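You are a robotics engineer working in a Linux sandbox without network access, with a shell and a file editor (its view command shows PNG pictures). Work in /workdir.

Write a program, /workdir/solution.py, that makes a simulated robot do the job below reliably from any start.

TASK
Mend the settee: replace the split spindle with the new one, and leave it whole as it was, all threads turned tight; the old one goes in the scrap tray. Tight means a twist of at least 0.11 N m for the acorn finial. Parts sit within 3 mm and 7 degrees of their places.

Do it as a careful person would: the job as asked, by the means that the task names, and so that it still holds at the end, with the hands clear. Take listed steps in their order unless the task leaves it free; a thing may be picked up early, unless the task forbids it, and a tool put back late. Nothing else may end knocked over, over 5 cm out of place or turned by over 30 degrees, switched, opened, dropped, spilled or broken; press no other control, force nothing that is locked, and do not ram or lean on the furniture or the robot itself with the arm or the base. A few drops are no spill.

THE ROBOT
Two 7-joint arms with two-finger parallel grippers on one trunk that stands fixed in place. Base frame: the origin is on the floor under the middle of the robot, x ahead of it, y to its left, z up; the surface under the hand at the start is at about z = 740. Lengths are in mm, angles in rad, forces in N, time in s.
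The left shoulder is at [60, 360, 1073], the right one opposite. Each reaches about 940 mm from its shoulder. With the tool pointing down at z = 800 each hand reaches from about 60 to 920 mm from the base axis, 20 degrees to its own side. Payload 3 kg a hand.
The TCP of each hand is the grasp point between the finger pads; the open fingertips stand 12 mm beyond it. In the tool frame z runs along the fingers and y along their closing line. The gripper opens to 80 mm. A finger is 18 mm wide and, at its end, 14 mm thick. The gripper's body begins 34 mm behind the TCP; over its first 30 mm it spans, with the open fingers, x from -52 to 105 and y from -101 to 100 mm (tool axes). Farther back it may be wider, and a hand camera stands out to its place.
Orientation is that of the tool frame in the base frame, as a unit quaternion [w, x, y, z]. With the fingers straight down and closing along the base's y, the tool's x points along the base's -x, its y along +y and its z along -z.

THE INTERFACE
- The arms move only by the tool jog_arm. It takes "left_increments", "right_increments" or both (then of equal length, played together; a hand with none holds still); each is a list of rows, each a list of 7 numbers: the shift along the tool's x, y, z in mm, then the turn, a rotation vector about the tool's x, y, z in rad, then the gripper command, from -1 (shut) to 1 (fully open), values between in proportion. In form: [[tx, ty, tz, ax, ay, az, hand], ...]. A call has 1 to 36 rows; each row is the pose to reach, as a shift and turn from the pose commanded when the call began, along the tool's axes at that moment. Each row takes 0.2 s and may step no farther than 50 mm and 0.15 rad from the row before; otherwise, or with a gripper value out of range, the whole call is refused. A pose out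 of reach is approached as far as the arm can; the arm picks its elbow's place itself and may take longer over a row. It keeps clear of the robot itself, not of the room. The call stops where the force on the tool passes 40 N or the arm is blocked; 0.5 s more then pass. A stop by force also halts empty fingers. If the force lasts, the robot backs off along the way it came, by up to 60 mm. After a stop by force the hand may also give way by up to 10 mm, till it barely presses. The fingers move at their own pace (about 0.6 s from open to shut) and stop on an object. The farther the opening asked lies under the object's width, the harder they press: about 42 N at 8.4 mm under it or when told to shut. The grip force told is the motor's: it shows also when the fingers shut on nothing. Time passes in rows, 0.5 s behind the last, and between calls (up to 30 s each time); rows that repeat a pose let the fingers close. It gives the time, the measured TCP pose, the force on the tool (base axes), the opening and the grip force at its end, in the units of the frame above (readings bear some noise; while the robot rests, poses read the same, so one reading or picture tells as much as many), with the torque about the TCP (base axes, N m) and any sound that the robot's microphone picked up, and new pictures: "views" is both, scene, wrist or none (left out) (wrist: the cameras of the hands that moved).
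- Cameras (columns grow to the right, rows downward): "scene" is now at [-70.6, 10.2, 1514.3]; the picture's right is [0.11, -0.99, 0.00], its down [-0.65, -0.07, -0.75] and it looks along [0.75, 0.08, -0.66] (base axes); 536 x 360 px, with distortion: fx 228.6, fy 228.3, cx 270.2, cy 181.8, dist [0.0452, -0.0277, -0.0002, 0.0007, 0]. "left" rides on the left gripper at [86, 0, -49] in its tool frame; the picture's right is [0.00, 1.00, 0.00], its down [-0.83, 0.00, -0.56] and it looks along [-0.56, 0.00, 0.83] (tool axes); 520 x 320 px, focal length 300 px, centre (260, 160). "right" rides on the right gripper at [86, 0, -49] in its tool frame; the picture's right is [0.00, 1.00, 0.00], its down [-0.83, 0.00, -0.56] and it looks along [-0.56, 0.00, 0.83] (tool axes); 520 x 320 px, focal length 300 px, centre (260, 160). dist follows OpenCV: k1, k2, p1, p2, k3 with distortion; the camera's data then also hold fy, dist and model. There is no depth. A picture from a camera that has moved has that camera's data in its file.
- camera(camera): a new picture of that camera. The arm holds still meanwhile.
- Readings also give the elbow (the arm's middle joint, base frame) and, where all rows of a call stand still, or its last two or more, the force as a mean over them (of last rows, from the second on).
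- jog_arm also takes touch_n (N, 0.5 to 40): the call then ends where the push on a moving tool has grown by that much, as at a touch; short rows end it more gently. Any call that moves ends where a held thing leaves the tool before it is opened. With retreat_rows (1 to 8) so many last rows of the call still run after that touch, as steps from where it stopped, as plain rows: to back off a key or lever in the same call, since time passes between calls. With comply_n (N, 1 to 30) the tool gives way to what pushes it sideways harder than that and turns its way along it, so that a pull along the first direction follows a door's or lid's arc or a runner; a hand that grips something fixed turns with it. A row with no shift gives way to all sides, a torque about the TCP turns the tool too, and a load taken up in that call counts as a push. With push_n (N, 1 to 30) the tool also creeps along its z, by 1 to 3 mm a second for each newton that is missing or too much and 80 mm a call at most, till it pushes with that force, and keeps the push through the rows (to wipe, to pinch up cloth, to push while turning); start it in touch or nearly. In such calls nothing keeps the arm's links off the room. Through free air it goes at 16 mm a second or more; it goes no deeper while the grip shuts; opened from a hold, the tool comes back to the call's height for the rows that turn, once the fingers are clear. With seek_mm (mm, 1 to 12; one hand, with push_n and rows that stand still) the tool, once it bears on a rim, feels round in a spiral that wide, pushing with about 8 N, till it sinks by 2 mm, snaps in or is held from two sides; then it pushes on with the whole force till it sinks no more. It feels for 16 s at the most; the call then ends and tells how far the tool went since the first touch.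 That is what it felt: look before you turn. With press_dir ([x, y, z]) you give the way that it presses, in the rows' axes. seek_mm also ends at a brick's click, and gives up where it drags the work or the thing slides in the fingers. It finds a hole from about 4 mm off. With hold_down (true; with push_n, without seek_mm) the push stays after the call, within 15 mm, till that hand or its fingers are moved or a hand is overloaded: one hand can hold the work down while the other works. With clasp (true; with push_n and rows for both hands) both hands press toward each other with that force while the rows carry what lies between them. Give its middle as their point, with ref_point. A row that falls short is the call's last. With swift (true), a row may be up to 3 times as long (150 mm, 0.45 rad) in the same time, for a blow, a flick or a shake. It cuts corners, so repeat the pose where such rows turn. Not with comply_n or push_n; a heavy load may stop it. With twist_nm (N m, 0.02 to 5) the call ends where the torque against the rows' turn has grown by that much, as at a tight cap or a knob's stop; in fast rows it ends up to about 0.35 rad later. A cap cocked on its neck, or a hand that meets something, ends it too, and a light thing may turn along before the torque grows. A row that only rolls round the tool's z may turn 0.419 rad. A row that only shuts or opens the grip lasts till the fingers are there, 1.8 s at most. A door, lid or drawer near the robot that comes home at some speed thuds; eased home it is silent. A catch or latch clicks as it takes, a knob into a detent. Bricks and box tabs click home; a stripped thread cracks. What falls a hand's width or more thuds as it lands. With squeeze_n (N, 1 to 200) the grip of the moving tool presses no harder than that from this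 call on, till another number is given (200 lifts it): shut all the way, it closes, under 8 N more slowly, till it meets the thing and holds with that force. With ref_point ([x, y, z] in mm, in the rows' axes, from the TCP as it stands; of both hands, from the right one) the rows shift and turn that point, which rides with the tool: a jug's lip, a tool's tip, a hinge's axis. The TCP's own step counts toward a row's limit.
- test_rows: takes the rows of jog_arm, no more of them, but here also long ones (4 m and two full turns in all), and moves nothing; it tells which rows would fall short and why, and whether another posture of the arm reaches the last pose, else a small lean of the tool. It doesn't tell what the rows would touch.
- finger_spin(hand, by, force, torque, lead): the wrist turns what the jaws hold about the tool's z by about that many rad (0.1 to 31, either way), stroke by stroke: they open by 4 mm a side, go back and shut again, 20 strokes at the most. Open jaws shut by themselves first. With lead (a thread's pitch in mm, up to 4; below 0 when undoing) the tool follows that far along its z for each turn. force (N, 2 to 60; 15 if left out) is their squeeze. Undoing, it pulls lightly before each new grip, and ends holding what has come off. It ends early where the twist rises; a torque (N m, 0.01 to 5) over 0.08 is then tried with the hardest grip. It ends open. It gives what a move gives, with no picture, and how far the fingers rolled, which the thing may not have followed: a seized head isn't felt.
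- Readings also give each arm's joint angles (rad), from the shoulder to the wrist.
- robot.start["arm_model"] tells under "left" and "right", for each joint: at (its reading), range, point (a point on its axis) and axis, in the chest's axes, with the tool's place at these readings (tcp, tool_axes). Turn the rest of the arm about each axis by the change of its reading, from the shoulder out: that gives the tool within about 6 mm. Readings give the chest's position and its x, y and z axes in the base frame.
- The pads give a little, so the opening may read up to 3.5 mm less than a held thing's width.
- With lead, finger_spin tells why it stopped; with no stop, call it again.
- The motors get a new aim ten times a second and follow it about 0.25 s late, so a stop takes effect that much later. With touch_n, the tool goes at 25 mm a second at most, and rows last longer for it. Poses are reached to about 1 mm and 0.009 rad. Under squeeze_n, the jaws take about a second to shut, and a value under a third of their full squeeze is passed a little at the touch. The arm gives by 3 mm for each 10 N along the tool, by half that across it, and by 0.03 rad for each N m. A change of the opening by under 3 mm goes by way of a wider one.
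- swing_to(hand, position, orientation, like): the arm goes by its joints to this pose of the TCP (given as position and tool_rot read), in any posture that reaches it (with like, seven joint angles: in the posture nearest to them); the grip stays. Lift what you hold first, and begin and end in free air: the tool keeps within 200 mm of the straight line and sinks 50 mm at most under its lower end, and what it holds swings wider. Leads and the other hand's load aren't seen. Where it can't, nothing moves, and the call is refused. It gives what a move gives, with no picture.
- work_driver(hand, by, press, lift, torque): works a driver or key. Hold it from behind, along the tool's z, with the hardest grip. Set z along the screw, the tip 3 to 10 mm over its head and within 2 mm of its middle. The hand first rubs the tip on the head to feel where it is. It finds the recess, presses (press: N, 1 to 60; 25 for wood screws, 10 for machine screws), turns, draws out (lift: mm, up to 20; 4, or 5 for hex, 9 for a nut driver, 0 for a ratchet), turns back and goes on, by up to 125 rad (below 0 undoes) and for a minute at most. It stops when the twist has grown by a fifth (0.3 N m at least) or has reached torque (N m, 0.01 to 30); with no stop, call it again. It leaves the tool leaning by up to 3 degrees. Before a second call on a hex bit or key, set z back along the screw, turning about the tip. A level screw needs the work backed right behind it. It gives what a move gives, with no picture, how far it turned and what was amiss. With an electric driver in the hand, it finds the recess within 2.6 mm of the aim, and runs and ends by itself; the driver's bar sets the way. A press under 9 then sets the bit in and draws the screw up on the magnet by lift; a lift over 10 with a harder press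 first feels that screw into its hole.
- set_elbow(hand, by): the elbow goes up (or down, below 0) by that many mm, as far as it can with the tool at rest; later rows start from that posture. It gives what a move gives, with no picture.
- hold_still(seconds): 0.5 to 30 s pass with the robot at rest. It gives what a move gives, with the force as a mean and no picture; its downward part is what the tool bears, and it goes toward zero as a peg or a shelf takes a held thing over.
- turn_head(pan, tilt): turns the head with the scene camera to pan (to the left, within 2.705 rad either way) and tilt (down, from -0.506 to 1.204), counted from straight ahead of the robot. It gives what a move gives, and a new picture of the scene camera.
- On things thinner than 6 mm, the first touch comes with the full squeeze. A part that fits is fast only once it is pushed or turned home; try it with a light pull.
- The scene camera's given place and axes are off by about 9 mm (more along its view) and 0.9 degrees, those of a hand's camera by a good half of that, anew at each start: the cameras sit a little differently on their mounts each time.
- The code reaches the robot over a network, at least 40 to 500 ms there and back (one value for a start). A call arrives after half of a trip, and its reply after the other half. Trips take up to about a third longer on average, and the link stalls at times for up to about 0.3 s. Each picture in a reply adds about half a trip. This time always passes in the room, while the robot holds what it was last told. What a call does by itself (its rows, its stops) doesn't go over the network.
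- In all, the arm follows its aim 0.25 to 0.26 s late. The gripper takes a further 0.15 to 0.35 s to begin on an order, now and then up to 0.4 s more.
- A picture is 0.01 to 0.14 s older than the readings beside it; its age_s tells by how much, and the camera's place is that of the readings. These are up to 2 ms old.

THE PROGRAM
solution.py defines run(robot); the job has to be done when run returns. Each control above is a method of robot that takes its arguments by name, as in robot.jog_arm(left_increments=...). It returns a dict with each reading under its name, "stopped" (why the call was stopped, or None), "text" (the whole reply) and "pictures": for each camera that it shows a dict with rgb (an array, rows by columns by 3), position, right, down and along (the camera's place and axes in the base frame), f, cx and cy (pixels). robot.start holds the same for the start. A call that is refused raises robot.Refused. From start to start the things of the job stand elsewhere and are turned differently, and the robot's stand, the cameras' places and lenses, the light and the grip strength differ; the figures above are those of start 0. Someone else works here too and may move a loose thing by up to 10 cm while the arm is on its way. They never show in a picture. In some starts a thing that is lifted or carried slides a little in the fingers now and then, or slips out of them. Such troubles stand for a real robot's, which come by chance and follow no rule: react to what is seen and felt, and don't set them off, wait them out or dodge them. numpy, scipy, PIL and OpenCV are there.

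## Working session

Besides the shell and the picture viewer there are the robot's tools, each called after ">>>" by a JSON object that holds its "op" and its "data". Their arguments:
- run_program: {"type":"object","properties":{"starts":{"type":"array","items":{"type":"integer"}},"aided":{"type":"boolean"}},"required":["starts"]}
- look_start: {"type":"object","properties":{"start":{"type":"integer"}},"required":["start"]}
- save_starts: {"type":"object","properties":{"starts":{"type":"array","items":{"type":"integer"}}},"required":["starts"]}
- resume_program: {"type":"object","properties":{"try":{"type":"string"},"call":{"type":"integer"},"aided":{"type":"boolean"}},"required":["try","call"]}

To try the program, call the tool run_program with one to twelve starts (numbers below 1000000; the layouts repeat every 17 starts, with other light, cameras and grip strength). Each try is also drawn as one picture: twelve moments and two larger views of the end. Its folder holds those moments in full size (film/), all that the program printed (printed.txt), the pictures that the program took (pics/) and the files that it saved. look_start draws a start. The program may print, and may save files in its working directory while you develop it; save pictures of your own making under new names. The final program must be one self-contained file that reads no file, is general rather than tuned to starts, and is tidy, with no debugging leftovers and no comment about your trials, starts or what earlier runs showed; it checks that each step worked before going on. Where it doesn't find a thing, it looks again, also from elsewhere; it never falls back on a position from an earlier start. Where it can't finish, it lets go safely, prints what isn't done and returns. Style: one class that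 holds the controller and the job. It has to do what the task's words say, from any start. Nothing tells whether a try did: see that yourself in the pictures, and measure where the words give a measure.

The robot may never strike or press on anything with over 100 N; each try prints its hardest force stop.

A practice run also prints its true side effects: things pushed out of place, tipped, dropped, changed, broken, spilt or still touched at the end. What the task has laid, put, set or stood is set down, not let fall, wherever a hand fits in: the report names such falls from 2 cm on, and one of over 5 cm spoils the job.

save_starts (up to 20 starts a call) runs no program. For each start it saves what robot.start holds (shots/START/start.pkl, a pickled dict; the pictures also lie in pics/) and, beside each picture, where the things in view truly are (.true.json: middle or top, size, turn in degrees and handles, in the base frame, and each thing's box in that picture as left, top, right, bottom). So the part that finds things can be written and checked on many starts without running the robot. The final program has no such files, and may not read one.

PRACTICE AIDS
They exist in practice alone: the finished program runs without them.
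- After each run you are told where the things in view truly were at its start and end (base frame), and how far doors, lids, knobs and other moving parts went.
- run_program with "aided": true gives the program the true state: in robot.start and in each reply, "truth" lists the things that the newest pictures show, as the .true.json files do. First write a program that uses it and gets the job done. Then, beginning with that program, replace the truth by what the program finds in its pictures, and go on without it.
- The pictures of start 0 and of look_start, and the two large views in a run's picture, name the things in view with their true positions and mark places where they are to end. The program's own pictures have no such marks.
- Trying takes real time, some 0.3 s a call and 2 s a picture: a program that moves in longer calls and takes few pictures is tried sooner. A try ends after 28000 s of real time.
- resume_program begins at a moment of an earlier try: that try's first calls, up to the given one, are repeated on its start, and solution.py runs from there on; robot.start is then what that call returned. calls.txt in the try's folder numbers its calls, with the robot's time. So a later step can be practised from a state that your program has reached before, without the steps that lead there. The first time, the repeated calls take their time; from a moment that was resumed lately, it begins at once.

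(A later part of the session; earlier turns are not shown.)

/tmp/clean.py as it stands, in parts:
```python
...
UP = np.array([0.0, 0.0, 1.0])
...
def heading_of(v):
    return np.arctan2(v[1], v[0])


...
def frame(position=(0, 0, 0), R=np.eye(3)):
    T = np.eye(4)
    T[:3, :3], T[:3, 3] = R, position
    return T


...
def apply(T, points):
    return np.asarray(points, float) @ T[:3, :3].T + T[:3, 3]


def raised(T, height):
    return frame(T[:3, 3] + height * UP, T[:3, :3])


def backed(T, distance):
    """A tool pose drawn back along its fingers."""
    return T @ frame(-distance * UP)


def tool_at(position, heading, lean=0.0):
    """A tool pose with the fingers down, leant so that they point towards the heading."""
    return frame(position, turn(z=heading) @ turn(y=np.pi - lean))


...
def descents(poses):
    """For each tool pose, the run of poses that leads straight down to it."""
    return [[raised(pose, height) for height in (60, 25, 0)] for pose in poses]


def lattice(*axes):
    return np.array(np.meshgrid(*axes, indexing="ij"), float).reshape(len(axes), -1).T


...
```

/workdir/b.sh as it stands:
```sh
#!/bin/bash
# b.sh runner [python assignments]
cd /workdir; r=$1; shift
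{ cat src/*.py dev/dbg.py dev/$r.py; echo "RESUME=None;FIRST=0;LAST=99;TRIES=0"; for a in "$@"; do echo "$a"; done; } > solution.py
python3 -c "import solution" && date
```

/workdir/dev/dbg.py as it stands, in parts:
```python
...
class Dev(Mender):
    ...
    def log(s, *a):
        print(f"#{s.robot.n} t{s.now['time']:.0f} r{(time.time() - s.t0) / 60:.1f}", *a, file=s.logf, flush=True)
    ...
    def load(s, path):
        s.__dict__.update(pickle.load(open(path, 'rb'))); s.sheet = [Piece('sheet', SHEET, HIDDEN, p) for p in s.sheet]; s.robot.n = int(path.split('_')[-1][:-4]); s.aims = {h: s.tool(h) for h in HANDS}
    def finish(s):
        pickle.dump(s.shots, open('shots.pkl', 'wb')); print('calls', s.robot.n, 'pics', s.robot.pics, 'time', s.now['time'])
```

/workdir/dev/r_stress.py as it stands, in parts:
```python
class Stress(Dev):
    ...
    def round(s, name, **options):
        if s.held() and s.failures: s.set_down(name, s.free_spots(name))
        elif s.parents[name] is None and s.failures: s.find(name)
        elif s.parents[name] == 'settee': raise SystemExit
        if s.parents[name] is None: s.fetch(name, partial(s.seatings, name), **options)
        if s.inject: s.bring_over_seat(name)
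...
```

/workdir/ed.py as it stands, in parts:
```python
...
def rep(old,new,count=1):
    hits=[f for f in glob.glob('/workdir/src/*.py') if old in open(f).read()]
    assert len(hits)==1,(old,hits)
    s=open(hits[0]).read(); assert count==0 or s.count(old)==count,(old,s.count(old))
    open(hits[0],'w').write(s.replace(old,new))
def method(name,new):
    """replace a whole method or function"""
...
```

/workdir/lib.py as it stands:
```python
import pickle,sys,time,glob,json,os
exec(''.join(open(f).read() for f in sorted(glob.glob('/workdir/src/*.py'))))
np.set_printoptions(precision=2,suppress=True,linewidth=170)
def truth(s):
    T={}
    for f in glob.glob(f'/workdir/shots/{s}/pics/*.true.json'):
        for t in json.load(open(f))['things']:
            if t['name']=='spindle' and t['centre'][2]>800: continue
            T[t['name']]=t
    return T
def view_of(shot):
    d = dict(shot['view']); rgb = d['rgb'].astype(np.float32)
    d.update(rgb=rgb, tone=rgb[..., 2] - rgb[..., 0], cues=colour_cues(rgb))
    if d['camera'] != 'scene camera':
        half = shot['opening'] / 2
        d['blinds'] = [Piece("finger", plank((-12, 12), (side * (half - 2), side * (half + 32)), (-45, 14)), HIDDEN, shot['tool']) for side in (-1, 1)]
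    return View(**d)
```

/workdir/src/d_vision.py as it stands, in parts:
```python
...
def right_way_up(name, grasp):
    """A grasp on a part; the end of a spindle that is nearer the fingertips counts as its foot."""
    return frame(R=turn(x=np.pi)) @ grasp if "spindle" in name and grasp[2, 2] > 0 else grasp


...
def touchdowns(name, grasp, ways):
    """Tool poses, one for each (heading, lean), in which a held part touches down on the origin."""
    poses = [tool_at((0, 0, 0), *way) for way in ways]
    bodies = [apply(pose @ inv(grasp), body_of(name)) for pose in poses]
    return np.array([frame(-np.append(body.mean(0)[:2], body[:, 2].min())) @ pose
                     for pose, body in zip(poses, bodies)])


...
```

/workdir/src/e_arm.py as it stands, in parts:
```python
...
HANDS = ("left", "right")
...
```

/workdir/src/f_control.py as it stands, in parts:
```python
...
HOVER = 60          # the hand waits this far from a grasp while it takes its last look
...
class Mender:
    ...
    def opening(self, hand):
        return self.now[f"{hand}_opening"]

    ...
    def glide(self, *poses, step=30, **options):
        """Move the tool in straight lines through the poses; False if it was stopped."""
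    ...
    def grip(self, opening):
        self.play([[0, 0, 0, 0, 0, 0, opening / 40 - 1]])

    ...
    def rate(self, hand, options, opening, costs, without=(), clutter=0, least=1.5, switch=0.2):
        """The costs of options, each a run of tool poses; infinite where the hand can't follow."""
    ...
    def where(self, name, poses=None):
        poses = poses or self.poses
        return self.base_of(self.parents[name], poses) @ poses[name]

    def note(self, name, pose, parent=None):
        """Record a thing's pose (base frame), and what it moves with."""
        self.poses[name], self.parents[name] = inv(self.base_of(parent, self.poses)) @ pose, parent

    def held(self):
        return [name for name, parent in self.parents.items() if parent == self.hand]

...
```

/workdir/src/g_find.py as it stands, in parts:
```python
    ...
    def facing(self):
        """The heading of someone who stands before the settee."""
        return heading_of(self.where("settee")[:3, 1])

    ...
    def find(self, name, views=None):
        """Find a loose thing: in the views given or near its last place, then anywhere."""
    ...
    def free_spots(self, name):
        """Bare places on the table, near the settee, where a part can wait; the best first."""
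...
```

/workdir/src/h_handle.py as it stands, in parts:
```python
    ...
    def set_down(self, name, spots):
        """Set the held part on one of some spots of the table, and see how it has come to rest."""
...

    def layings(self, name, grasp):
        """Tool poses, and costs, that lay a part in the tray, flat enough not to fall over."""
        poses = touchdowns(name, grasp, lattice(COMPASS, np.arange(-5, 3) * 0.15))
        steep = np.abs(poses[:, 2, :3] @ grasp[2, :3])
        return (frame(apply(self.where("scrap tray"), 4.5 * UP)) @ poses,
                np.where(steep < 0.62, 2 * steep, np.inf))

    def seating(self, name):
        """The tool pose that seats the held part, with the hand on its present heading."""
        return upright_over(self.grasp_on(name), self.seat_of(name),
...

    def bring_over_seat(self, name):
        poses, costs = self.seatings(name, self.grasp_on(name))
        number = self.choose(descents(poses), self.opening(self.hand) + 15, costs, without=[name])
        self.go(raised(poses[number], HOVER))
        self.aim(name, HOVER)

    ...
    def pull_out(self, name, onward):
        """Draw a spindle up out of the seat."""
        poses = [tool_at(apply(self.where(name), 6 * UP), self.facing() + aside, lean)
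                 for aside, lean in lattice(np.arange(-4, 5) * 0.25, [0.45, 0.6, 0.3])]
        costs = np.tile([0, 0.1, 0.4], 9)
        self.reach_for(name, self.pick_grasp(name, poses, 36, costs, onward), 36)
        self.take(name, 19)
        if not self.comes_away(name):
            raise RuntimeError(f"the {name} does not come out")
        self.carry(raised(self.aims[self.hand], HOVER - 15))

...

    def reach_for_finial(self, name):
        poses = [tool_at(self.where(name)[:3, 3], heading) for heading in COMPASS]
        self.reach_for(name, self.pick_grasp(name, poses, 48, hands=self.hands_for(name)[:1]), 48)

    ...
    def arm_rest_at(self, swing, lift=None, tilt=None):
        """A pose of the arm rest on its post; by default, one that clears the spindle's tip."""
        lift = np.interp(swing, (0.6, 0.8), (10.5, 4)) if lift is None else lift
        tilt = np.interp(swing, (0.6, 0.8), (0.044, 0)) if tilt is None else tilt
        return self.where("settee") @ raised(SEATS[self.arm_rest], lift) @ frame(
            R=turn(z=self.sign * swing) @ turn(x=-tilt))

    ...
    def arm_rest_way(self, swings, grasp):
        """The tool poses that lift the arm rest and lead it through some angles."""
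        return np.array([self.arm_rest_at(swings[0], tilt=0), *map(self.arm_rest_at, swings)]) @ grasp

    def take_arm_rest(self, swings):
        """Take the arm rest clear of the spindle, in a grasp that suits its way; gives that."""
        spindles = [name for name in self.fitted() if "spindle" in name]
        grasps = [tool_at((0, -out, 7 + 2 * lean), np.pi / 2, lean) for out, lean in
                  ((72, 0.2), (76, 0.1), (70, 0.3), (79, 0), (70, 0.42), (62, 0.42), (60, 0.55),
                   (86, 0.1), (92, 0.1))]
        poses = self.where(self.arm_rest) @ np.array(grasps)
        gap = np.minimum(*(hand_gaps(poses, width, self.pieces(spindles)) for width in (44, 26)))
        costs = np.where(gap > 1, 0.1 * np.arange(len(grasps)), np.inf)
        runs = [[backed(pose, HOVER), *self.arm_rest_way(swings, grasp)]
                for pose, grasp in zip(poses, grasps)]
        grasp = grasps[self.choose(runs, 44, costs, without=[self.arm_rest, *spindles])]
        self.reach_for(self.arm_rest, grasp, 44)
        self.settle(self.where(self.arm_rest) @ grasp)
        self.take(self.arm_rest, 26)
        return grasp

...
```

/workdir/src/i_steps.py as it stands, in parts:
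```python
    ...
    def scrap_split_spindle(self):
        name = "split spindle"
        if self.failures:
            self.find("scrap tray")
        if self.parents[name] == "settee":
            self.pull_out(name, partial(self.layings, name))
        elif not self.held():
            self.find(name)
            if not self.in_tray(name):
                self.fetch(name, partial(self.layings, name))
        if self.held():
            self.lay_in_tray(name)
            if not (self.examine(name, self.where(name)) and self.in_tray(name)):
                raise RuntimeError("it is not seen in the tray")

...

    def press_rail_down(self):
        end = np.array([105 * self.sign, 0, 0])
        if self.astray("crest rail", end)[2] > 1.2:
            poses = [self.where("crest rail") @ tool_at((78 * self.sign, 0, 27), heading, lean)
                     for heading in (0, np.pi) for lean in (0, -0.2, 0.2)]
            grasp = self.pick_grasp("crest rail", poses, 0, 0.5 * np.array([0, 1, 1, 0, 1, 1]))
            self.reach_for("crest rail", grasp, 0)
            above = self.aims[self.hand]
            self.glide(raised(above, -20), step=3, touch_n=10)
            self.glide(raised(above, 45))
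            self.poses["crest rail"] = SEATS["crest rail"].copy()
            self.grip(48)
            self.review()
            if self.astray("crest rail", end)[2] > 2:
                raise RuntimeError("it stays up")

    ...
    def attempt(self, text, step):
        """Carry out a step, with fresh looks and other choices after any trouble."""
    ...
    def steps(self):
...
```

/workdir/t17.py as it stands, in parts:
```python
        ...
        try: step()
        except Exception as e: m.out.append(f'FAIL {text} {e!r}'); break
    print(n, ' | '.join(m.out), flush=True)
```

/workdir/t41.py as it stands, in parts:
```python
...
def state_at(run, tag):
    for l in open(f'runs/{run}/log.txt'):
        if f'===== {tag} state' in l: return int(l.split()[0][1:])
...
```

View /tmp/m.png

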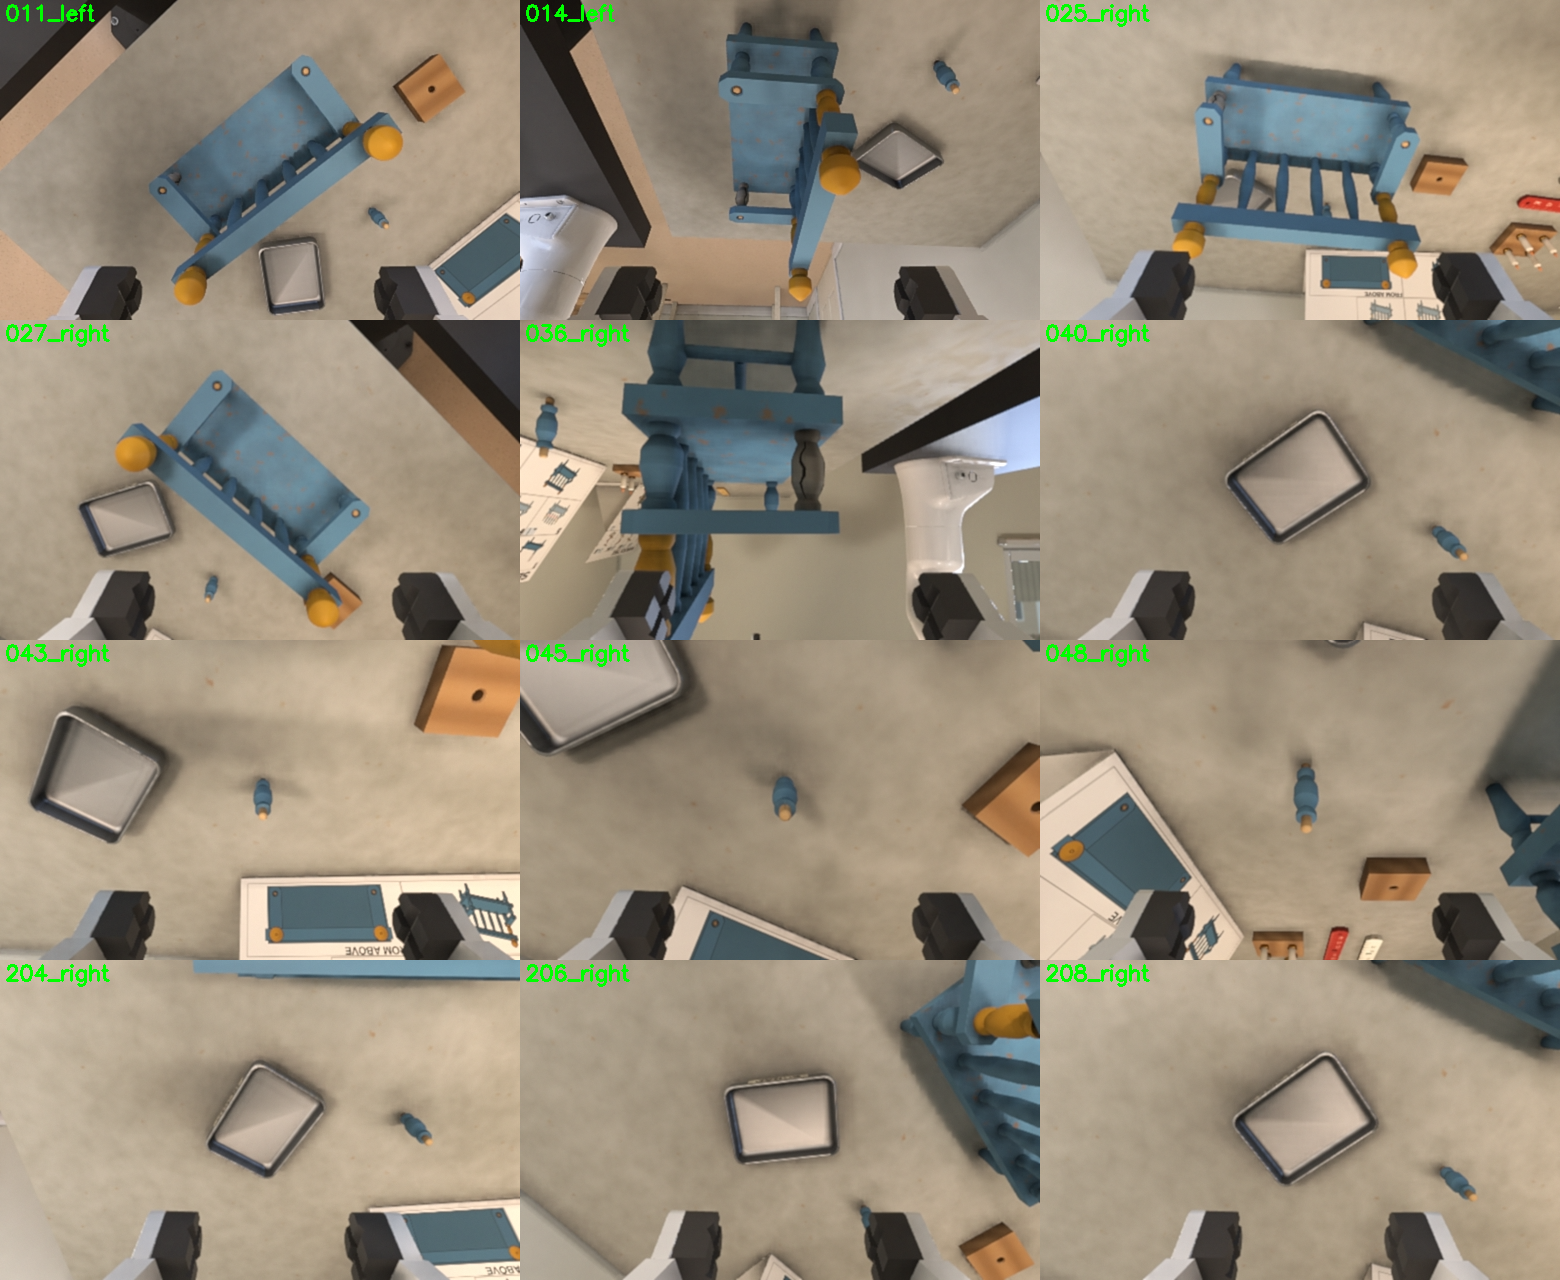

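```bash
cd /workdir && python3 - <<'E'
from ed import *
rep('''        return np.array([self.arm_rest_at(swings[0], tilt=0), *map(self.arm_rest_at, swings)]) @ grasp
''','''        poses = [self.arm_rest_at(swings[0], tilt=0), *map(self.arm_rest_at, swings)]
        return np.array(poses) @ grasp
''')
E
cat > t43.py <<'E'
from t41 import *
def survey(m, verbose=False):
    name = 'split spindle'; ways = lattice(np.arange(-4, 5) * 0.25, [0.45, 0.6, 0.3])
    poses = [tool_at(apply(m.where(name), 6 * UP), m.facing() + aside, lean) for aside, lean in ways]
    runs = [[backed(pose, d) for d in (HOVER, 30, 0)] for pose in poses]; out = []
    grasps = inv(m.where(name)) @ np.array(poses)
    for hand in HANDS:
        r = np.isfinite(m.rate(hand, runs, 36, 0.0, [name])).reshape(9, 3).sum(0); later = []
        for k in range(3):
            goals, fees = m.layings(name, right_way_up(name, grasps[k]))
            later.append(int(np.isfinite(m.rate(hand, descents(goals), 36, fees, [name], least=3)).sum()))
        out.append(f"{hand[0]} grasps {r} layings {np.array(later)}")
    return ' | '.join(out)
if __name__ == '__main__':
  for run in sys.argv[1:]:
    m = load(run, state_at(run, 'swing the arm rest aside'))
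    print(run.ljust(14), str(int(run.split('start')[1]) % 17).ljust(2), survey(m), 'tray', m.where('scrap tray')[:2, 3].round(), 'h', round(heading_of(m.where('scrap tray')[:3, 0]), 2), flush=True)
E
ls -d runs/039_* runs/041_* runs/043_* | sed 's/runs\///' | OMP_NUM_THREADS=1 xargs -P 2 -n 6 python3 t43.py 2>&1 | sort -k2 -n
```

```text
039_start102   0  l grasps [5 3 6] layings [1 2 1] | r grasps [2 3 8] layings [2 4 0] tray [ 690. -150.] h 1.57
041_start1054  0  l grasps [5 3 6] layings [1 2 1] | r grasps [2 3 8] layings [2 4 1] tray [ 690. -150.] h 1.57
039_start103   1  l grasps [5 4 6] layings [ 8 16  2] | r grasps [2 3 8] layings [12 24  2] tray [ 590. -150.] h 1.57
041_start1055  1  l grasps [5 4 6] layings [ 8 16  2] | r grasps [3 3 8] layings [12 25  2] tray [ 590. -152.] h 1.57
041_start1056  2  l grasps [2 3 4] layings [5 9 2] | r grasps [3 1 5] layings [10 21  3] tray [ 590. -150.] h 1.57
041_start1057  3  l grasps [1 0 4] layings [0 1 0] | r grasps [0 0 1] layings [ 8 17  2] tray [ 668. -116.] h 0.26
041_start1058  4  l grasps [3 0 4] layings [0 0 0] | r grasps [0 0 2] layings [ 7 15  1] tray [694. -96.] h 2.57
039_start107   5  l grasps [4 3 6] layings [0 0 0] | r grasps [2 0 4] layings [1 2 0] tray [ 640. -200.] h 1.57
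041_start1059  5  l grasps [4 3 7] layings [0 0 0] | r grasps [2 0 4] layings [1 2 0] tray [ 640. -200.] h 1.57
043_start108   6  l grasps [6 3 8] layings [0 0 0] | r grasps [3 0 4] layings [ 8 12  2] tray [ 682. -310.] h 2.83
039_start93    8  l grasps [5 3 8] layings [1 1 2] | r grasps [3 0 5] layings [2 3 0] tray [ 590. -250.] h 1.57
039_start94    9  l grasps [5 4 4] layings [0 0 0] | r grasps [1 0 1] layings [3 6 1] tray [ 640. -300.] h 1.57
039_start95    10 l grasps [6 4 8] layings [13 23  1] | r grasps [2 0 5] layings [16 26  3] tray [ 484. -122.] h 0.16
039_start96    11 l grasps [3 3 8] layings [0 0 0] | r grasps [2 0 4] layings [5 6 1] tray [ 590. -250.] h 1.57
039_start97    12 l grasps [3 3 8] layings [2 4 0] | r grasps [3 1 5] layings [3 5 1] tray [ 588. -208.] h 2.67
039_start98    13 l grasps [4 3 7] layings [0 0 0] | r grasps [1 0 2] layings [ 7 12  2] tray [ 590. -300.] h 1.57
041_start1050  13 l grasps [4 3 6] layings [0 0 0] | r grasps [1 0 3] layings [ 7 12  2] tray [ 590. -298.] h 1.57
039_start99    14 l grasps [3 3 8] layings [0 0 0] | r grasps [0 0 2] layings [4 9 2] tray [ 774. -242.] h 0.42
041_start1051  14 l grasps [2 3 8] layings [0 0 0] | r grasps [0 0 2] layings [4 9 2] tray [ 774. -242.] h 0.42
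039_start100   15 l grasps [4 3 8] layings [12 24  0] | r grasps [3 2 8] layings [14 26  4] tray [ 500. -106.] h 0.74
041_start1052  15 l grasps [5 3 8] layings [12 24  0] | r grasps [4 3 8] layings [15 27  5] tray [ 500. -106.] h 0.74
039_start101   16 l grasps [3 4 4] layings [2 4 0] | r grasps [2 2 4] layings [ 5 12  2] tray [ 560. -246.] h 0.85
041_start1053  16 l grasps [3 4 4] layings [2 4 0] | r grasps [2 2 4] layings [ 6 14  3] tray [ 560. -246.] h 0.84
```

```bash
cd /workdir && cat plan.py
```

```text
"""kinematic stand-in for the robot, to check planning on all layouts"""
from lib import *
import inspect as insp, traceback
class Dummy:
    class Refused(Exception): pass
    def __init__(s, start): s.start = start
class AllFound(dict):
    def __missing__(s, k): return 100
class Plan(Mender):
    def __init__(s, n, verbose=0):
        st = pickle.load(open(f'shots/{n}/start.pkl', 'rb')); s.verbose = verbose; s.n = n
        super().__init__(Dummy(st)); s.now = dict(st); s.calls = 0; s.pics = 0; s.worst = []
    def put(s, hand, T):
        q, e = s.solve(hand, [T])
        if e[0] < 0.03: s.worst.append(('ease', round(float(e[0]), 2), [f.function for f in insp.stack()[2:7]]))
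        x, y, z, w = Rotation.from_matrix(T[:3, :3]).as_quat()
        s.now[f'{hand}_position'] = T[:3, 3].copy(); s.now[f'{hand}_tool_rot'] = [w, x, y, z]; s.now[f'{hand}_joint angles'] = q[0]
    def call(s, control, **a):
        s.calls += 1; h = s.hand; s.now['text'] = ''; stack = [f.function for f in insp.stack()[1:8]]
        stopped = None
        if control == 'swing_to':
            w, x, y, z = a['orientation']; s.put(h, frame(a['position'], Rotation.from_quat([x, y, z, w]).as_matrix()))
        elif control == 'hold_still':
            s.now[f"{h}_wrist_force"] = [0, 0, -4 if 'set_on_post' in stack else 0]
        elif control == 'jog_arm':
            rows = np.array(a[f'{h}_increments']); assert len(rows) <= 36
            d = np.diff(np.vstack([np.zeros(7), rows]), axis=0); assert norm(d[:, :3], axis=1).max() <= 50
            if 'roll' in stack or 'regrip' in stack:
                q6 = s.now[f'{h}_joint angles'][6]; w0 = s.wrist(); s.put(h, s.aims[h] @ nudge(rows[-1][:6]))
            else: s.put(h, s.aims[h] @ nudge(rows[-1][:6]))
            op = (rows[-1][6] + 1) * 40
            if op < 1:
                tcp = s.tool(h)[:3, 3]
                near = min([n for n in s.parents if n not in ('settee', 'scrap tray')], key=lambda n: gaps(tcp[None], 0, s.pieces([n]))[0])
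                if gaps(tcp[None], 0, s.pieces([near]))[0] < 4:
                    op = 27 if 'finial' in near else 25.4 if 'arm rest' in near else 21 if 'rail' in near else 17.8
            s.now[f'{h}_opening'] = op
            s.now[f'{h}_ft_torque'] = [0, 0, 0.14]; s.now[f"{h}_wrist_force"] = [0, 0, 10]
            if 'twist_nm' in a: stopped = 'twist'
            if 'touch_n' in a and s.expect_touch(stack, a, rows): stopped = 'touch'
        s.now['stopped'] = stopped
        return stopped
    def expect_touch(s, stack, a, rows):
        return ('set_down' in stack and a['touch_n'] == 2.5) or ('set_on_post' in stack and a['touch_n'] == 4)
    def picture(s, camera=None):
        s.pics += 1
        return View('left camera', None, None, None, np.eye(4), None, None, None, [])
    def refit(s, views, spreads, reaches=None): return Fit(0, AllFound(), AllFound())
    def leave_finial(s, name):
        super().leave_finial(name); st = [f.function for f in insp.stack()]
        z = 2.0 if 'ease_far_finial' in st else 0.0
        s.poses[name] = raised(SEATS[name], z); return z
    def setup(s):
        T = truth(s.n); s.T = T; return T
    def survey(s):
        T = truth(s.n); c = T['settee seat']; s.parents = {}; s.poses = {f'{k} camera': np.eye(4) for k in ('scene', *HANDS)}
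        pose = frame((*c['centre'][:2], 740), turn(z=np.radians(c['yaw'])))
        s.note('settee', pose)
        for name, seat in SEATS.items(): s.note(name, pose @ seat, 'settee')
        split = 'right' if apply(inv(pose), T['split spindle']['centre'])[0] > 0 else 'left'; sound = 'left' if split == 'right' else 'right'
        s.use('right'); s.go(HOMES['right']); s.use('left'); s.go(HOMES['left'])
        s.sign, s.socket = SIDES[split], SEATS[f"{split} spindle"]
        s.arm_rest, s.bobbin = f"{split} arm rest", f"{split} bobbin"
        s.finial, s.far_finial = f"{split} finial", f"{sound} finial"
        s.note("split spindle", s.where(f"{split} spindle"), "settee"); del s.parents[f"{split} spindle"]
        s.first_place = s.where("settee")
        t = T['doll scrap tray']; s.note('scrap tray', frame((*t['top'][:2], 740), turn(z=np.radians(t['yaw']))))
        s.note('new spindle', frame(T['spindle']['centre']))
        x, y = [(884,275),(820,425),(828,375),(836,325),(820,275),(825,220),(876,175),(804,225),(796,225),(852,200),(828,225),(820,175),(868,275),(812,125),(924,150),(828,425),(860,150)][s.n]
        s.sheet = [Piece("sheet", SHEET, HIDDEN, frame((x - 10, y, 740)) @ SHEET_LEAN)]
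    def hold_settee(s, f):
        super().hold_settee(f); T = inv(s.where('settee')) @ s.tool(s.holder); top = tool_at(apply(s.where("settee"), SEATS[f][:3, 3]), 0)
        s.worst.append((f[0], int(np.degrees(heading_of(T[:3, 2]))), round(float(np.arccos(-T[2, 2])), 2), int(hand_gaps([s.tool(s.holder)], 0, [Piece("hand", HAND_SWEEP, HIDDEN, top)])[0])))
    def follow_tray(s, views): return True
    def examine(s, name, guess):
        s.nearer_hand(guess[:3, 3]); s.look_around(guess[:3, 3], 230, (-0.55, 0.75), (0, 1.35), (0.55, 0.75))
        if 'finial' in name: s.note(name, raised(guess, 740 - s.foot_of(name)[2]))
        return True
    def follow_settee(s, views, spreads=None): return True
    def mounted(s, views, poses=None): return views
    def review(s):
        r = super().review()
        st = [f.function for f in insp.stack()]
        if 'swing_arm_rest_home' in st: s.poses[s.arm_rest] = SEATS[s.arm_rest].copy()
        return r
    def choose(s, options, opening, costs=0.0, hands=None, **limits):
        k = super().choose(options, opening, costs, hands, **limits)
        st = [f.function for f in insp.stack()[1:4]]
        if s.verbose and 'look' not in st: print('   ', st[:2], s.hand, k, s.rate(s.hand, [options[k]], opening, 0.0, **limits).round(2), s.solve(s.hand, options[k])[1].min().round(2))
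        return k
import lib
def fake_sweep(views, marks, places, turns, known=()):
    x, y = places[:, 0], places[:, 1]
    if marks is CLUTTER_MARKS: return 0 * x, None
    return ((x > 360) & (y > -340) & (y < 380) & (x < 800)).astype(float), None
lib.sweep = fake_sweep
def one(n, verbose=0):
    m = Plan(n, verbose); t = time.time(); hands = []
    for text, step in m.steps():
        try: step(); hands.append(m.hand[0])
        except Exception as e:
            print(n, 'FAIL', text, repr(e), [f.name for f in traceback.extract_tb(e.__traceback__)][1:]); return m
    print(n, 'ok', m.calls, m.pics, ''.join(hands), f'{time.time() - t:.0f}s', m.worst[:3]); return m
if __name__ == '__main__':
    v = 'v' in sys.argv
    for n in [int(a) for a in sys.argv[1:] if a != 'v'] or range(17): one(n, v)
```

```bash
cd /workdir && python3 - <<'E'
from ed import *
method('layings','''
    def layings(self, name, grasp):
        """Tool poses, and costs, that lay a part in the tray, flat enough not to fall over."""
        poses = touchdowns(name, grasp, lattice(np.arange(32) * np.pi / 16, np.arange(-10, 5) * 0.075))
        steep = np.abs(poses[:, 2, :3] @ grasp[2, :3])
        flat = steep < max(steep.min() + 0.01, 0.62)
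        return (frame(apply(self.where("scrap tray"), 4.5 * UP)) @ poses[flat],
                np.where(steep < 0.62, 2 * steep, np.inf)[flat])
''')
rep('''                 for aside, lean in lattice(np.arange(-4, 5) * 0.25, [0.45, 0.6, 0.3])]
        costs = np.tile([0, 0.1, 0.4], 9)
''','''                 for aside, lean in lattice(np.arange(-8, 9) * 0.125, [0.45, 0.6, 0.375, 0.3])]
        costs = np.tile([0, 0.1, 0.2, 0.4], 17)
''')
E
cat > t44.py <<'E'
from t41 import *
def survey(m):
    name = 'split spindle'; L = [0.45, 0.6, 0.375, 0.3]; ways = lattice(np.arange(-8, 9) * 0.125, L)
    poses = [tool_at(apply(m.where(name), 6 * UP), m.facing() + aside, lean) for aside, lean in ways]
    runs = [[backed(pose, d) for d in (HOVER, 30, 0)] for pose in poses]; out = []
    grasps = inv(m.where(name)) @ np.array(poses)
    for hand in HANDS:
        r = np.isfinite(m.rate(hand, runs, 36, 0.0, [name])).reshape(-1, len(L)).sum(0); later = []
        for k in range(len(L)):
            goals, fees = m.layings(name, right_way_up(name, grasps[k]))
            later.append(int(np.isfinite(m.rate(hand, descents(goals), 36, fees, [name], least=3)).sum()))
        out.append(f"{hand[0]} grasps {r} layings {np.array(later)}")
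    return ' | '.join(out)
if __name__ == '__main__':
  for run in sys.argv[1:]:
    m = load(run, state_at(run, 'swing the arm rest aside')); t = time.time()
    print(run.ljust(14), str(int(run.split('start')[1]) % 17).ljust(2), survey(m), f'{time.time() - t:.1f}s', flush=True)
E
ls -d runs/039_* runs/041_start105[6-8] runs/043_* | sed 's/runs\///' | OMP_NUM_THREADS=1 xargs -P 2 -n 8 python3 t44.py 2>&1 | sort -k2 -n
```

```text
039_start102   0  l grasps [10  7 12 12] layings [3 5 3 3] | r grasps [ 5  5 11 15] layings [ 8 15 10  6] 2.3s
039_start103   1  l grasps [10  7 11 11] layings [33 69 26 14] | r grasps [ 5  5 12 15] layings [53 98 45 21] 2.0s
041_start1056  2  l grasps [4 6 5 7] layings [20 39 16 10] | r grasps [ 6  2 10 10] layings [47 90 38 22] 2.1s
041_start1057  3  l grasps [3 0 5 7] layings [1 3 0 0] | r grasps [0 0 0 1] layings [38 70 30 16] 2.1s
041_start1058  4  l grasps [6 0 7 9] layings [0 0 0 0] | r grasps [0 0 2 4] layings [27 59 20 10] 2.0s
039_start107   5  l grasps [ 8  6 11 12] layings [0 0 0 0] | r grasps [5 0 5 7] layings [2 4 3 2] 1.8s
043_start108   6  l grasps [12  5 15 15] layings [0 0 0 0] | r grasps [5 0 6 8] layings [32 48 28 16] 1.9s
039_start93    8  l grasps [11  6 15 15] layings [4 4 3 4] | r grasps [5 0 5 9] layings [ 6 10  7  4] 1.6s
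039_start94    9  l grasps [10  8 10  9] layings [0 0 0 0] | r grasps [2 0 2 2] layings [18 26 20 13] 1.5s
039_start95    10 l grasps [13  6 15 15] layings [53 97 47 22] | r grasps [5 0 6 8] layings [ 62 105  53  28] 2.0s
039_start96    11 l grasps [ 6  4 10 15] layings [0 0 0 0] | r grasps [4 0 5 7] layings [17 20 18 10] 2.1s
039_start97    12 l grasps [ 7  4 12 15] layings [ 9 16  8  4] | r grasps [ 6  3  7 10] layings [11 15 14 10] 2.1s
039_start98    13 l grasps [ 8  5 11 13] layings [0 0 0 0] | r grasps [2 0 4 4] layings [30 47 27 16] 2.0s
039_start99    14 l grasps [ 5  4 10 15] layings [0 0 0 0] | r grasps [0 0 2 4] layings [23 45 16 10] 1.8s
039_start100   15 l grasps [10  4 15 15] layings [ 54 101  50  25] | r grasps [ 7  5  9 15] layings [ 66 111  60  35] 2.6s
039_start101   16 l grasps [7 7 7 7] layings [11 19 10  5] | r grasps [4 4 7 8] layings [28 53 24 15] 2.4s
```

```bash
cd /workdir && python3 - <<'E'
from ed import *
method('layings','''
    def layings(self, name, grasp):
        """Tool poses, and costs, that lay a part in the tray, flat enough not to fall over."""
        ways = lattice(np.arange(32) * np.pi / 16, np.arange(-10, 5) * 0.075)
        poses = touchdowns(name, grasp, ways)
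        steep = np.abs(poses[:, 2, :3] @ grasp[2, :3])
        return (frame(apply(self.where("scrap tray"), 4.5 * UP)) @ poses,
                np.where(steep < 0.62, 2 * steep, np.inf))
''')
rep('''            self.find("scrap tray")
        if self.parents[name] == "settee":
            self.pull_out(name, partial(self.layings, name))
''','''            self.find("scrap tray")
        if self.held() and self.failures % 2 == 0:
            self.set_down(name, self.free_spots(name))
        if self.parents[name] == "settee":
            self.pull_out(name, partial(self.layings, name) if self.failures < 3 else None)
''')
E
cat > t45.py <<'E'
from plan import *
class Census(Plan):
    notes = None; counts = None
    def rate(s, hand, options, opening, costs, *a, **k):
        r = super().rate(hand, options, opening, costs, *a, **k)
        if s.counts is not None: s.counts.append((hand[0], int(np.isfinite(r).sum())))
        return r
    def tally(s, f, *a, **k):
        s.counts = []; r = f(*a, **k); st = [x.function for x in insp.stack()[2:4]]; c, s.counts = s.counts, None
        if 'look' not in st: s.notes.append(f"{st[0]}:" + ''.join(f'{h}{n} ' for h, n in c[:11]))
        elif sum(n for _, n in c) < 12: s.notes.append(f"LOOK {st}:{c}")
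        return r
    def choose(s, *a, **k): return s.tally(super().choose, *a, **k)
    def pick_grasp(s, *a, **k): return s.tally(super().pick_grasp, *a, **k)
for n in map(int, sys.argv[1:]):
    m = Census(n); m.notes = []; t = time.time()
    try:
        for text, step in m.steps(): step()
    except Exception as e: m.notes.append(f'FAIL {text} {e!r}')
    print(n, f'{time.time() - t:.0f}s', '| '.join(m.notes).replace('reach_for_finial', 'fin').replace('hold_settee', 'hold').replace('take_arm_rest', 'arm').replace('bring_over_seat', 'seat').replace('press_rail_down', 'press'), flush=True)
E
seq 0 16 | OMP_NUM_THREADS=1 xargs -P 2 -n 1 python3 t45.py | sort -n
```

```text
0 26s move_settee:l40 r0 | fin:l14 | hold:r9 | fin:r14 | hold:l9 | set_down:r182 | arm:l4 r6 | pull_out:l35 l4 l3 l3 l3 r24 r13 r9 r10 r7 | lay_in_tray:r9 | pick_up:l34 l4 l4 l5 l3 r0 | seat:l5 | arm:l4 r8 | press:l3 r6 | pick_up:r14 r25 | seat:r25 | hold:l9 | fin:l14 | hold:r9 | move_settee:l2 r0 
1 25s fin:l14 | hold:r6 | fin:r14 | hold:l9 | set_down:r252 | arm:l0 r8 | pull_out:l37 l33 l27 l15 l68 r26 r99 r54 r45 r25 | lay_in_tray:l33 | pick_up:l6 l4 l4 l4 r13 r4 r2 r4 | seat:r7 | arm:l0 r8 | press:l3 r6 | pick_up:r14 r24 | seat:r24 | hold:l9 | fin:l14 | hold:r6 
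2 26s fin:l14 | hold:r9 | fin:r14 | hold:l7 | set_down:r325 | arm:l6 r6 | pull_out:l17 l39 l20 l16 l10 r15 r20 r47 r35 r89 | lay_in_tray:r47 | pick_up:l0 r6 r2 r3 r3 | seat:r3 | arm:l6 r6 | press:l6 r6 | pick_up:r14 r24 | seat:r24 | hold:l7 | fin:l14 | hold:r9 
3 20s fin:l14 | hold:r9 | fin:r14 | hold:l9 | set_down:r28 | arm:l4 r1 | pull_out:l13 l0 l0 l0 r1 r15 | lay_in_tray:r15 | pick_up:l23 l4 l3 l1 l0 r29 r3 r1 r0 r0 | seat:l4 | arm:l4 r1 | press:l3 r3 | pick_up:r14 r24 | seat:r24 | hold:l9 | fin:l14 | hold:r9 
4 24s fin:l14 | hold:r9 | fin:r14 | hold:l9 | set_down:r62 | arm:l4 r5 | pull_out:l19 l0 l0 l0 r7 r10 r21 | lay_in_tray:r10 | pick_up:l20 l4 l4 l3 l0 r9 r2 r3 r0 | seat:l5 | arm:l4 r5 | press:l3 r3 | pick_up:r14 r25 | seat:r25 | hold:l9 | fin:l14 | hold:r9 
5 25s fin:l14 | hold:r9 | fin:r14 | hold:l9 | set_down:r140 | arm:l5 r6 | pull_out:l31 l0 l0 l0 l0 r14 r5 r5 r3 | lay_in_tray:r5 | pick_up:l3 l3 r0 | seat:l3 | arm:l5 r6 | press:l3 r5 | pick_up:r14 r24 | seat:r24 | hold:l9 | fin:l14 | hold:r9 
6 27s move_settee:l80 r77 | fin:l14 | hold:r9 | fin:r14 | hold:l9 | set_down:r259 | arm:l9 r5 | pull_out:l33 l0 l0 l0 l0 r18 r17 r29 r33 | lay_in_tray:r29 | pick_up:l6 l4 l5 l4 r2 r4 | seat:l7 | arm:l8 r5 | press:l2 r3 | pick_up:r9 r25 | seat:r25 | hold:l9 | fin:l14 | hold:r9 | move_settee:l2 r2 
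7 22s fin:l13 | hold:r9 | fin:r14 | hold:l9 | set_down:r268 | arm:l8 r5 | pull_out:l21 l0 l0 l0 l0 r18 r16 r28 r34 | lay_in_tray:r28 | pick_up:l39 l4 l4 l2 l2 r1 r0 | seat:l7 | arm:l8 r5 | press:l5 r3 | pick_up:r14 r25 | seat:r25 | hold:l9 | fin:l13 | hold:r9 
8 21s fin:l14 | hold:r9 | fin:r14 | hold:l9 | set_down:r272 | arm:l0 r6 | pull_out:l35 l3 l3 l4 l3 r16 r6 r7 r4 | lay_in_tray:r6 | pick_up:l32 l4 l4 l5 l3 r37 r2 r3 r0 r4 | seat:l5 | arm:l0 r6 | press:l1 r4 | pick_up:r14 r25 | seat:r25 | hold:l9 | fin:l14 | hold:r9 
9 23s fin:l14 | hold:r9 | fin:r14 | hold:l9 | set_down:r114 | arm:l0 r6 | pull_out:l37 l0 l0 l0 l0 r11 r18 r21 r14 | lay_in_tray:r18 | pick_up:l6 l4 l6 l4 r0 | seat:l6 | arm:l0 r6 | press:l2 r5 | pick_up:r14 r24 | seat:r24 | hold:l9 | fin:l14 | hold:r9 
10 20s move_settee:l0 r71 | fin:l14 | hold:r9 | fin:r14 | hold:l9 | set_down:r120 | arm:l0 r6 | pull_out:l36 l48 l41 l20 l93 r18 r47 r26 r57 | lay_in_tray:r57 | pick_up:l31 l4 l3 l4 l6 r40 r3 r3 r4 r0 | seat:r3 | arm:l0 r6 | press:l0 r3 | pick_up:r14 r24 | seat:r24 | hold:l9 | fin:l14 | hold:r9 | move_settee:l0 r3 
11 17s fin:l14 | hold:r9 | fin:r14 | hold:l9 | set_down:r254 | arm:l8 r5 | pull_out:l22 l0 l0 l0 l0 r16 r10 r18 r15 | lay_in_tray:r10 | pick_up:l14 l2 l4 l2 l4 r5 r4 r2 r4 r0 | seat:l5 | arm:l8 r5 | press:l5 r3 | pick_up:r14 r25 | seat:r25 | hold:l9 | fin:l14 | hold:r9 
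12 24s move_settee:l80 r0 | fin:l14 | hold:r9 | fin:r14 | hold:l7 | set_down:r422 | arm:l8 r6 | pull_out:l24 l16 l9 l8 l4 r24 r10 r16 r16 r20 | lay_in_tray:r16 | pick_up:l36 l4 l4 l2 l1 r5 r1 r3 | seat:l7 | arm:l8 r6 | press:l6 r3 | pick_up:r14 r24 | seat:r24 | hold:l7 | fin:l14 | hold:r9 | move_settee:l4 r0 
13 22s fin:l14 | hold:r9 | fin:r14 | hold:l9 | set_down:r38 | arm:l4 r5 | pull_out:l32 l0 l0 l0 l0 r10 r27 r16 r30 | lay_in_tray:r27 | pick_up:l30 l4 l4 l5 l3 r18 r1 r1 r0 r4 | seat:l5 | arm:l4 r5 | press:l3 r5 | pick_up:r8 r25 | seat:r25 | hold:l9 | fin:l14 | hold:r9 
14 16s fin:l14 | hold:r9 | fin:r14 | hold:l9 | set_down:r157 | arm:l8 r2 | pull_out:l23 l0 l0 l0 l0 r6 r10 r16 | lay_in_tray:r10 | pick_up:l2 l2 l2 r0 | seat:l2 | arm:l8 r2 | press:l6 r3 | pick_up:r8 r24 | seat:r24 | hold:l9 | fin:l14 | hold:r9 
15 20s fin:l14 | hold:r9 | fin:r14 | hold:l8 | set_down:r310 | arm:l9 r6 | pull_out:l32 l101 l53 l48 l23 r32 r65 r58 r33 r110 | lay_in_tray:r65 | pick_up:l31 l2 l4 l4 l4 r40 r4 r4 r2 r4 | seat:r5 | arm:l9 r6 | press:l0 r3 | pick_up:r14 r25 | seat:r25 | hold:l8 | fin:l14 | hold:r9 
16 26s fin:l14 | hold:r9 | fin:r14 | hold:l7 | set_down:r106 | arm:l0 r6 | pull_out:l28 l21 l11 l10 l5 r11 r63 r15 r33 r26 | lay_in_tray:r63 | pick_up:l12 l3 l3 l3 l2 r0 | seat:l3 | arm:l0 r8 | press:l6 r6 | pick_up:r14 r24 | seat:r24 | hold:l7 | fin:l14 | hold:r9 
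```

```bash
cd /workdir && cat > dev/r_arm.py <<'E'
class Arm(Dev):
    low = 0; blind = False; drop_at = None; plan = None
    def take(s, name, *w):
        if name == s.arm_rest and s.low:
            at = s.aims[s.hand]; s.glide(raised(at, s.low)); super().take(name, *w)
            s.note(name, raised(s.where(name), s.low), s.hand); s.log('INJECT low', s.low, 'blind', s.blind)
        else: super().take(name, *w)
    def sag(s, name, view):
        if name == s.arm_rest and s.blind: return 0
        r = super().sag(name, view); s.log('SAG', name, round(float(r), 1)); return r
    def take_arm_rest(s, swings):
        g = super().take_arm_rest(swings); s.log('ARMGRASP', s.hand, g[:3, 3].round(1), 'from', round(float(swings[0]), 2), 'op', s.opening(s.hand))
        if s.drop_at is not None:
            s.glide(*s.arm_rest_way(np.linspace(swings[0], s.drop_at, 8), g), step=7); s.log('INJECT let go at', s.drop_at)
            s.grip(30); raise RuntimeError('x')
        return g
    def swing_arm_rest(s, goal):
        todo = s.plan['out' if goal else 'home']; what = todo.pop(0) if todo else None
        s.low = s.rng.uniform(3.5, 6.5) if what in ('low', 'blind') else 0
        s.blind = what == 'blind'
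        s.drop_at = s.rng.uniform(0.2, 0.5) if what == 'drop' else None
        return super().swing_arm_rest(goal)
    def pull_out(s, name, onward):
        if name == 'split spindle' and s.plan['tray'] and s.failures < 3: raise RuntimeError('x')
        super().pull_out(name, onward)
    def lay_in_tray(s, name):
        if s.plan['tray'] and s.failures < 4: raise RuntimeError('x')
        super().lay_in_tray(name)
def run(robot):
    m = Arm(robot); p = robot.start['pictures']['scene']['position']
    m.rng = np.random.default_rng(int(abs(p[0]) * 1000 + abs(p[1]) * 100)); u = m.rng.random(3)
    m.plan = dict(out=['low'] * int(u[0] < 0.5), home=['low', 'drop'] if u[1] < 0.55 else ['blind'], tray=u[2] < 0.4); m.log('PLAN', m.plan)
    try:
        for st in m.steps()[:8]:
            if not m.attempt(*st): print('STEP FAILED', st[0]); break
    except Exception: print(traceback.format_exc()[-900:]); m.log(traceback.format_exc()[-300:])
    m.finish()
E
./b.sh r_arm
```

```text
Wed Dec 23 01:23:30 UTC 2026
```

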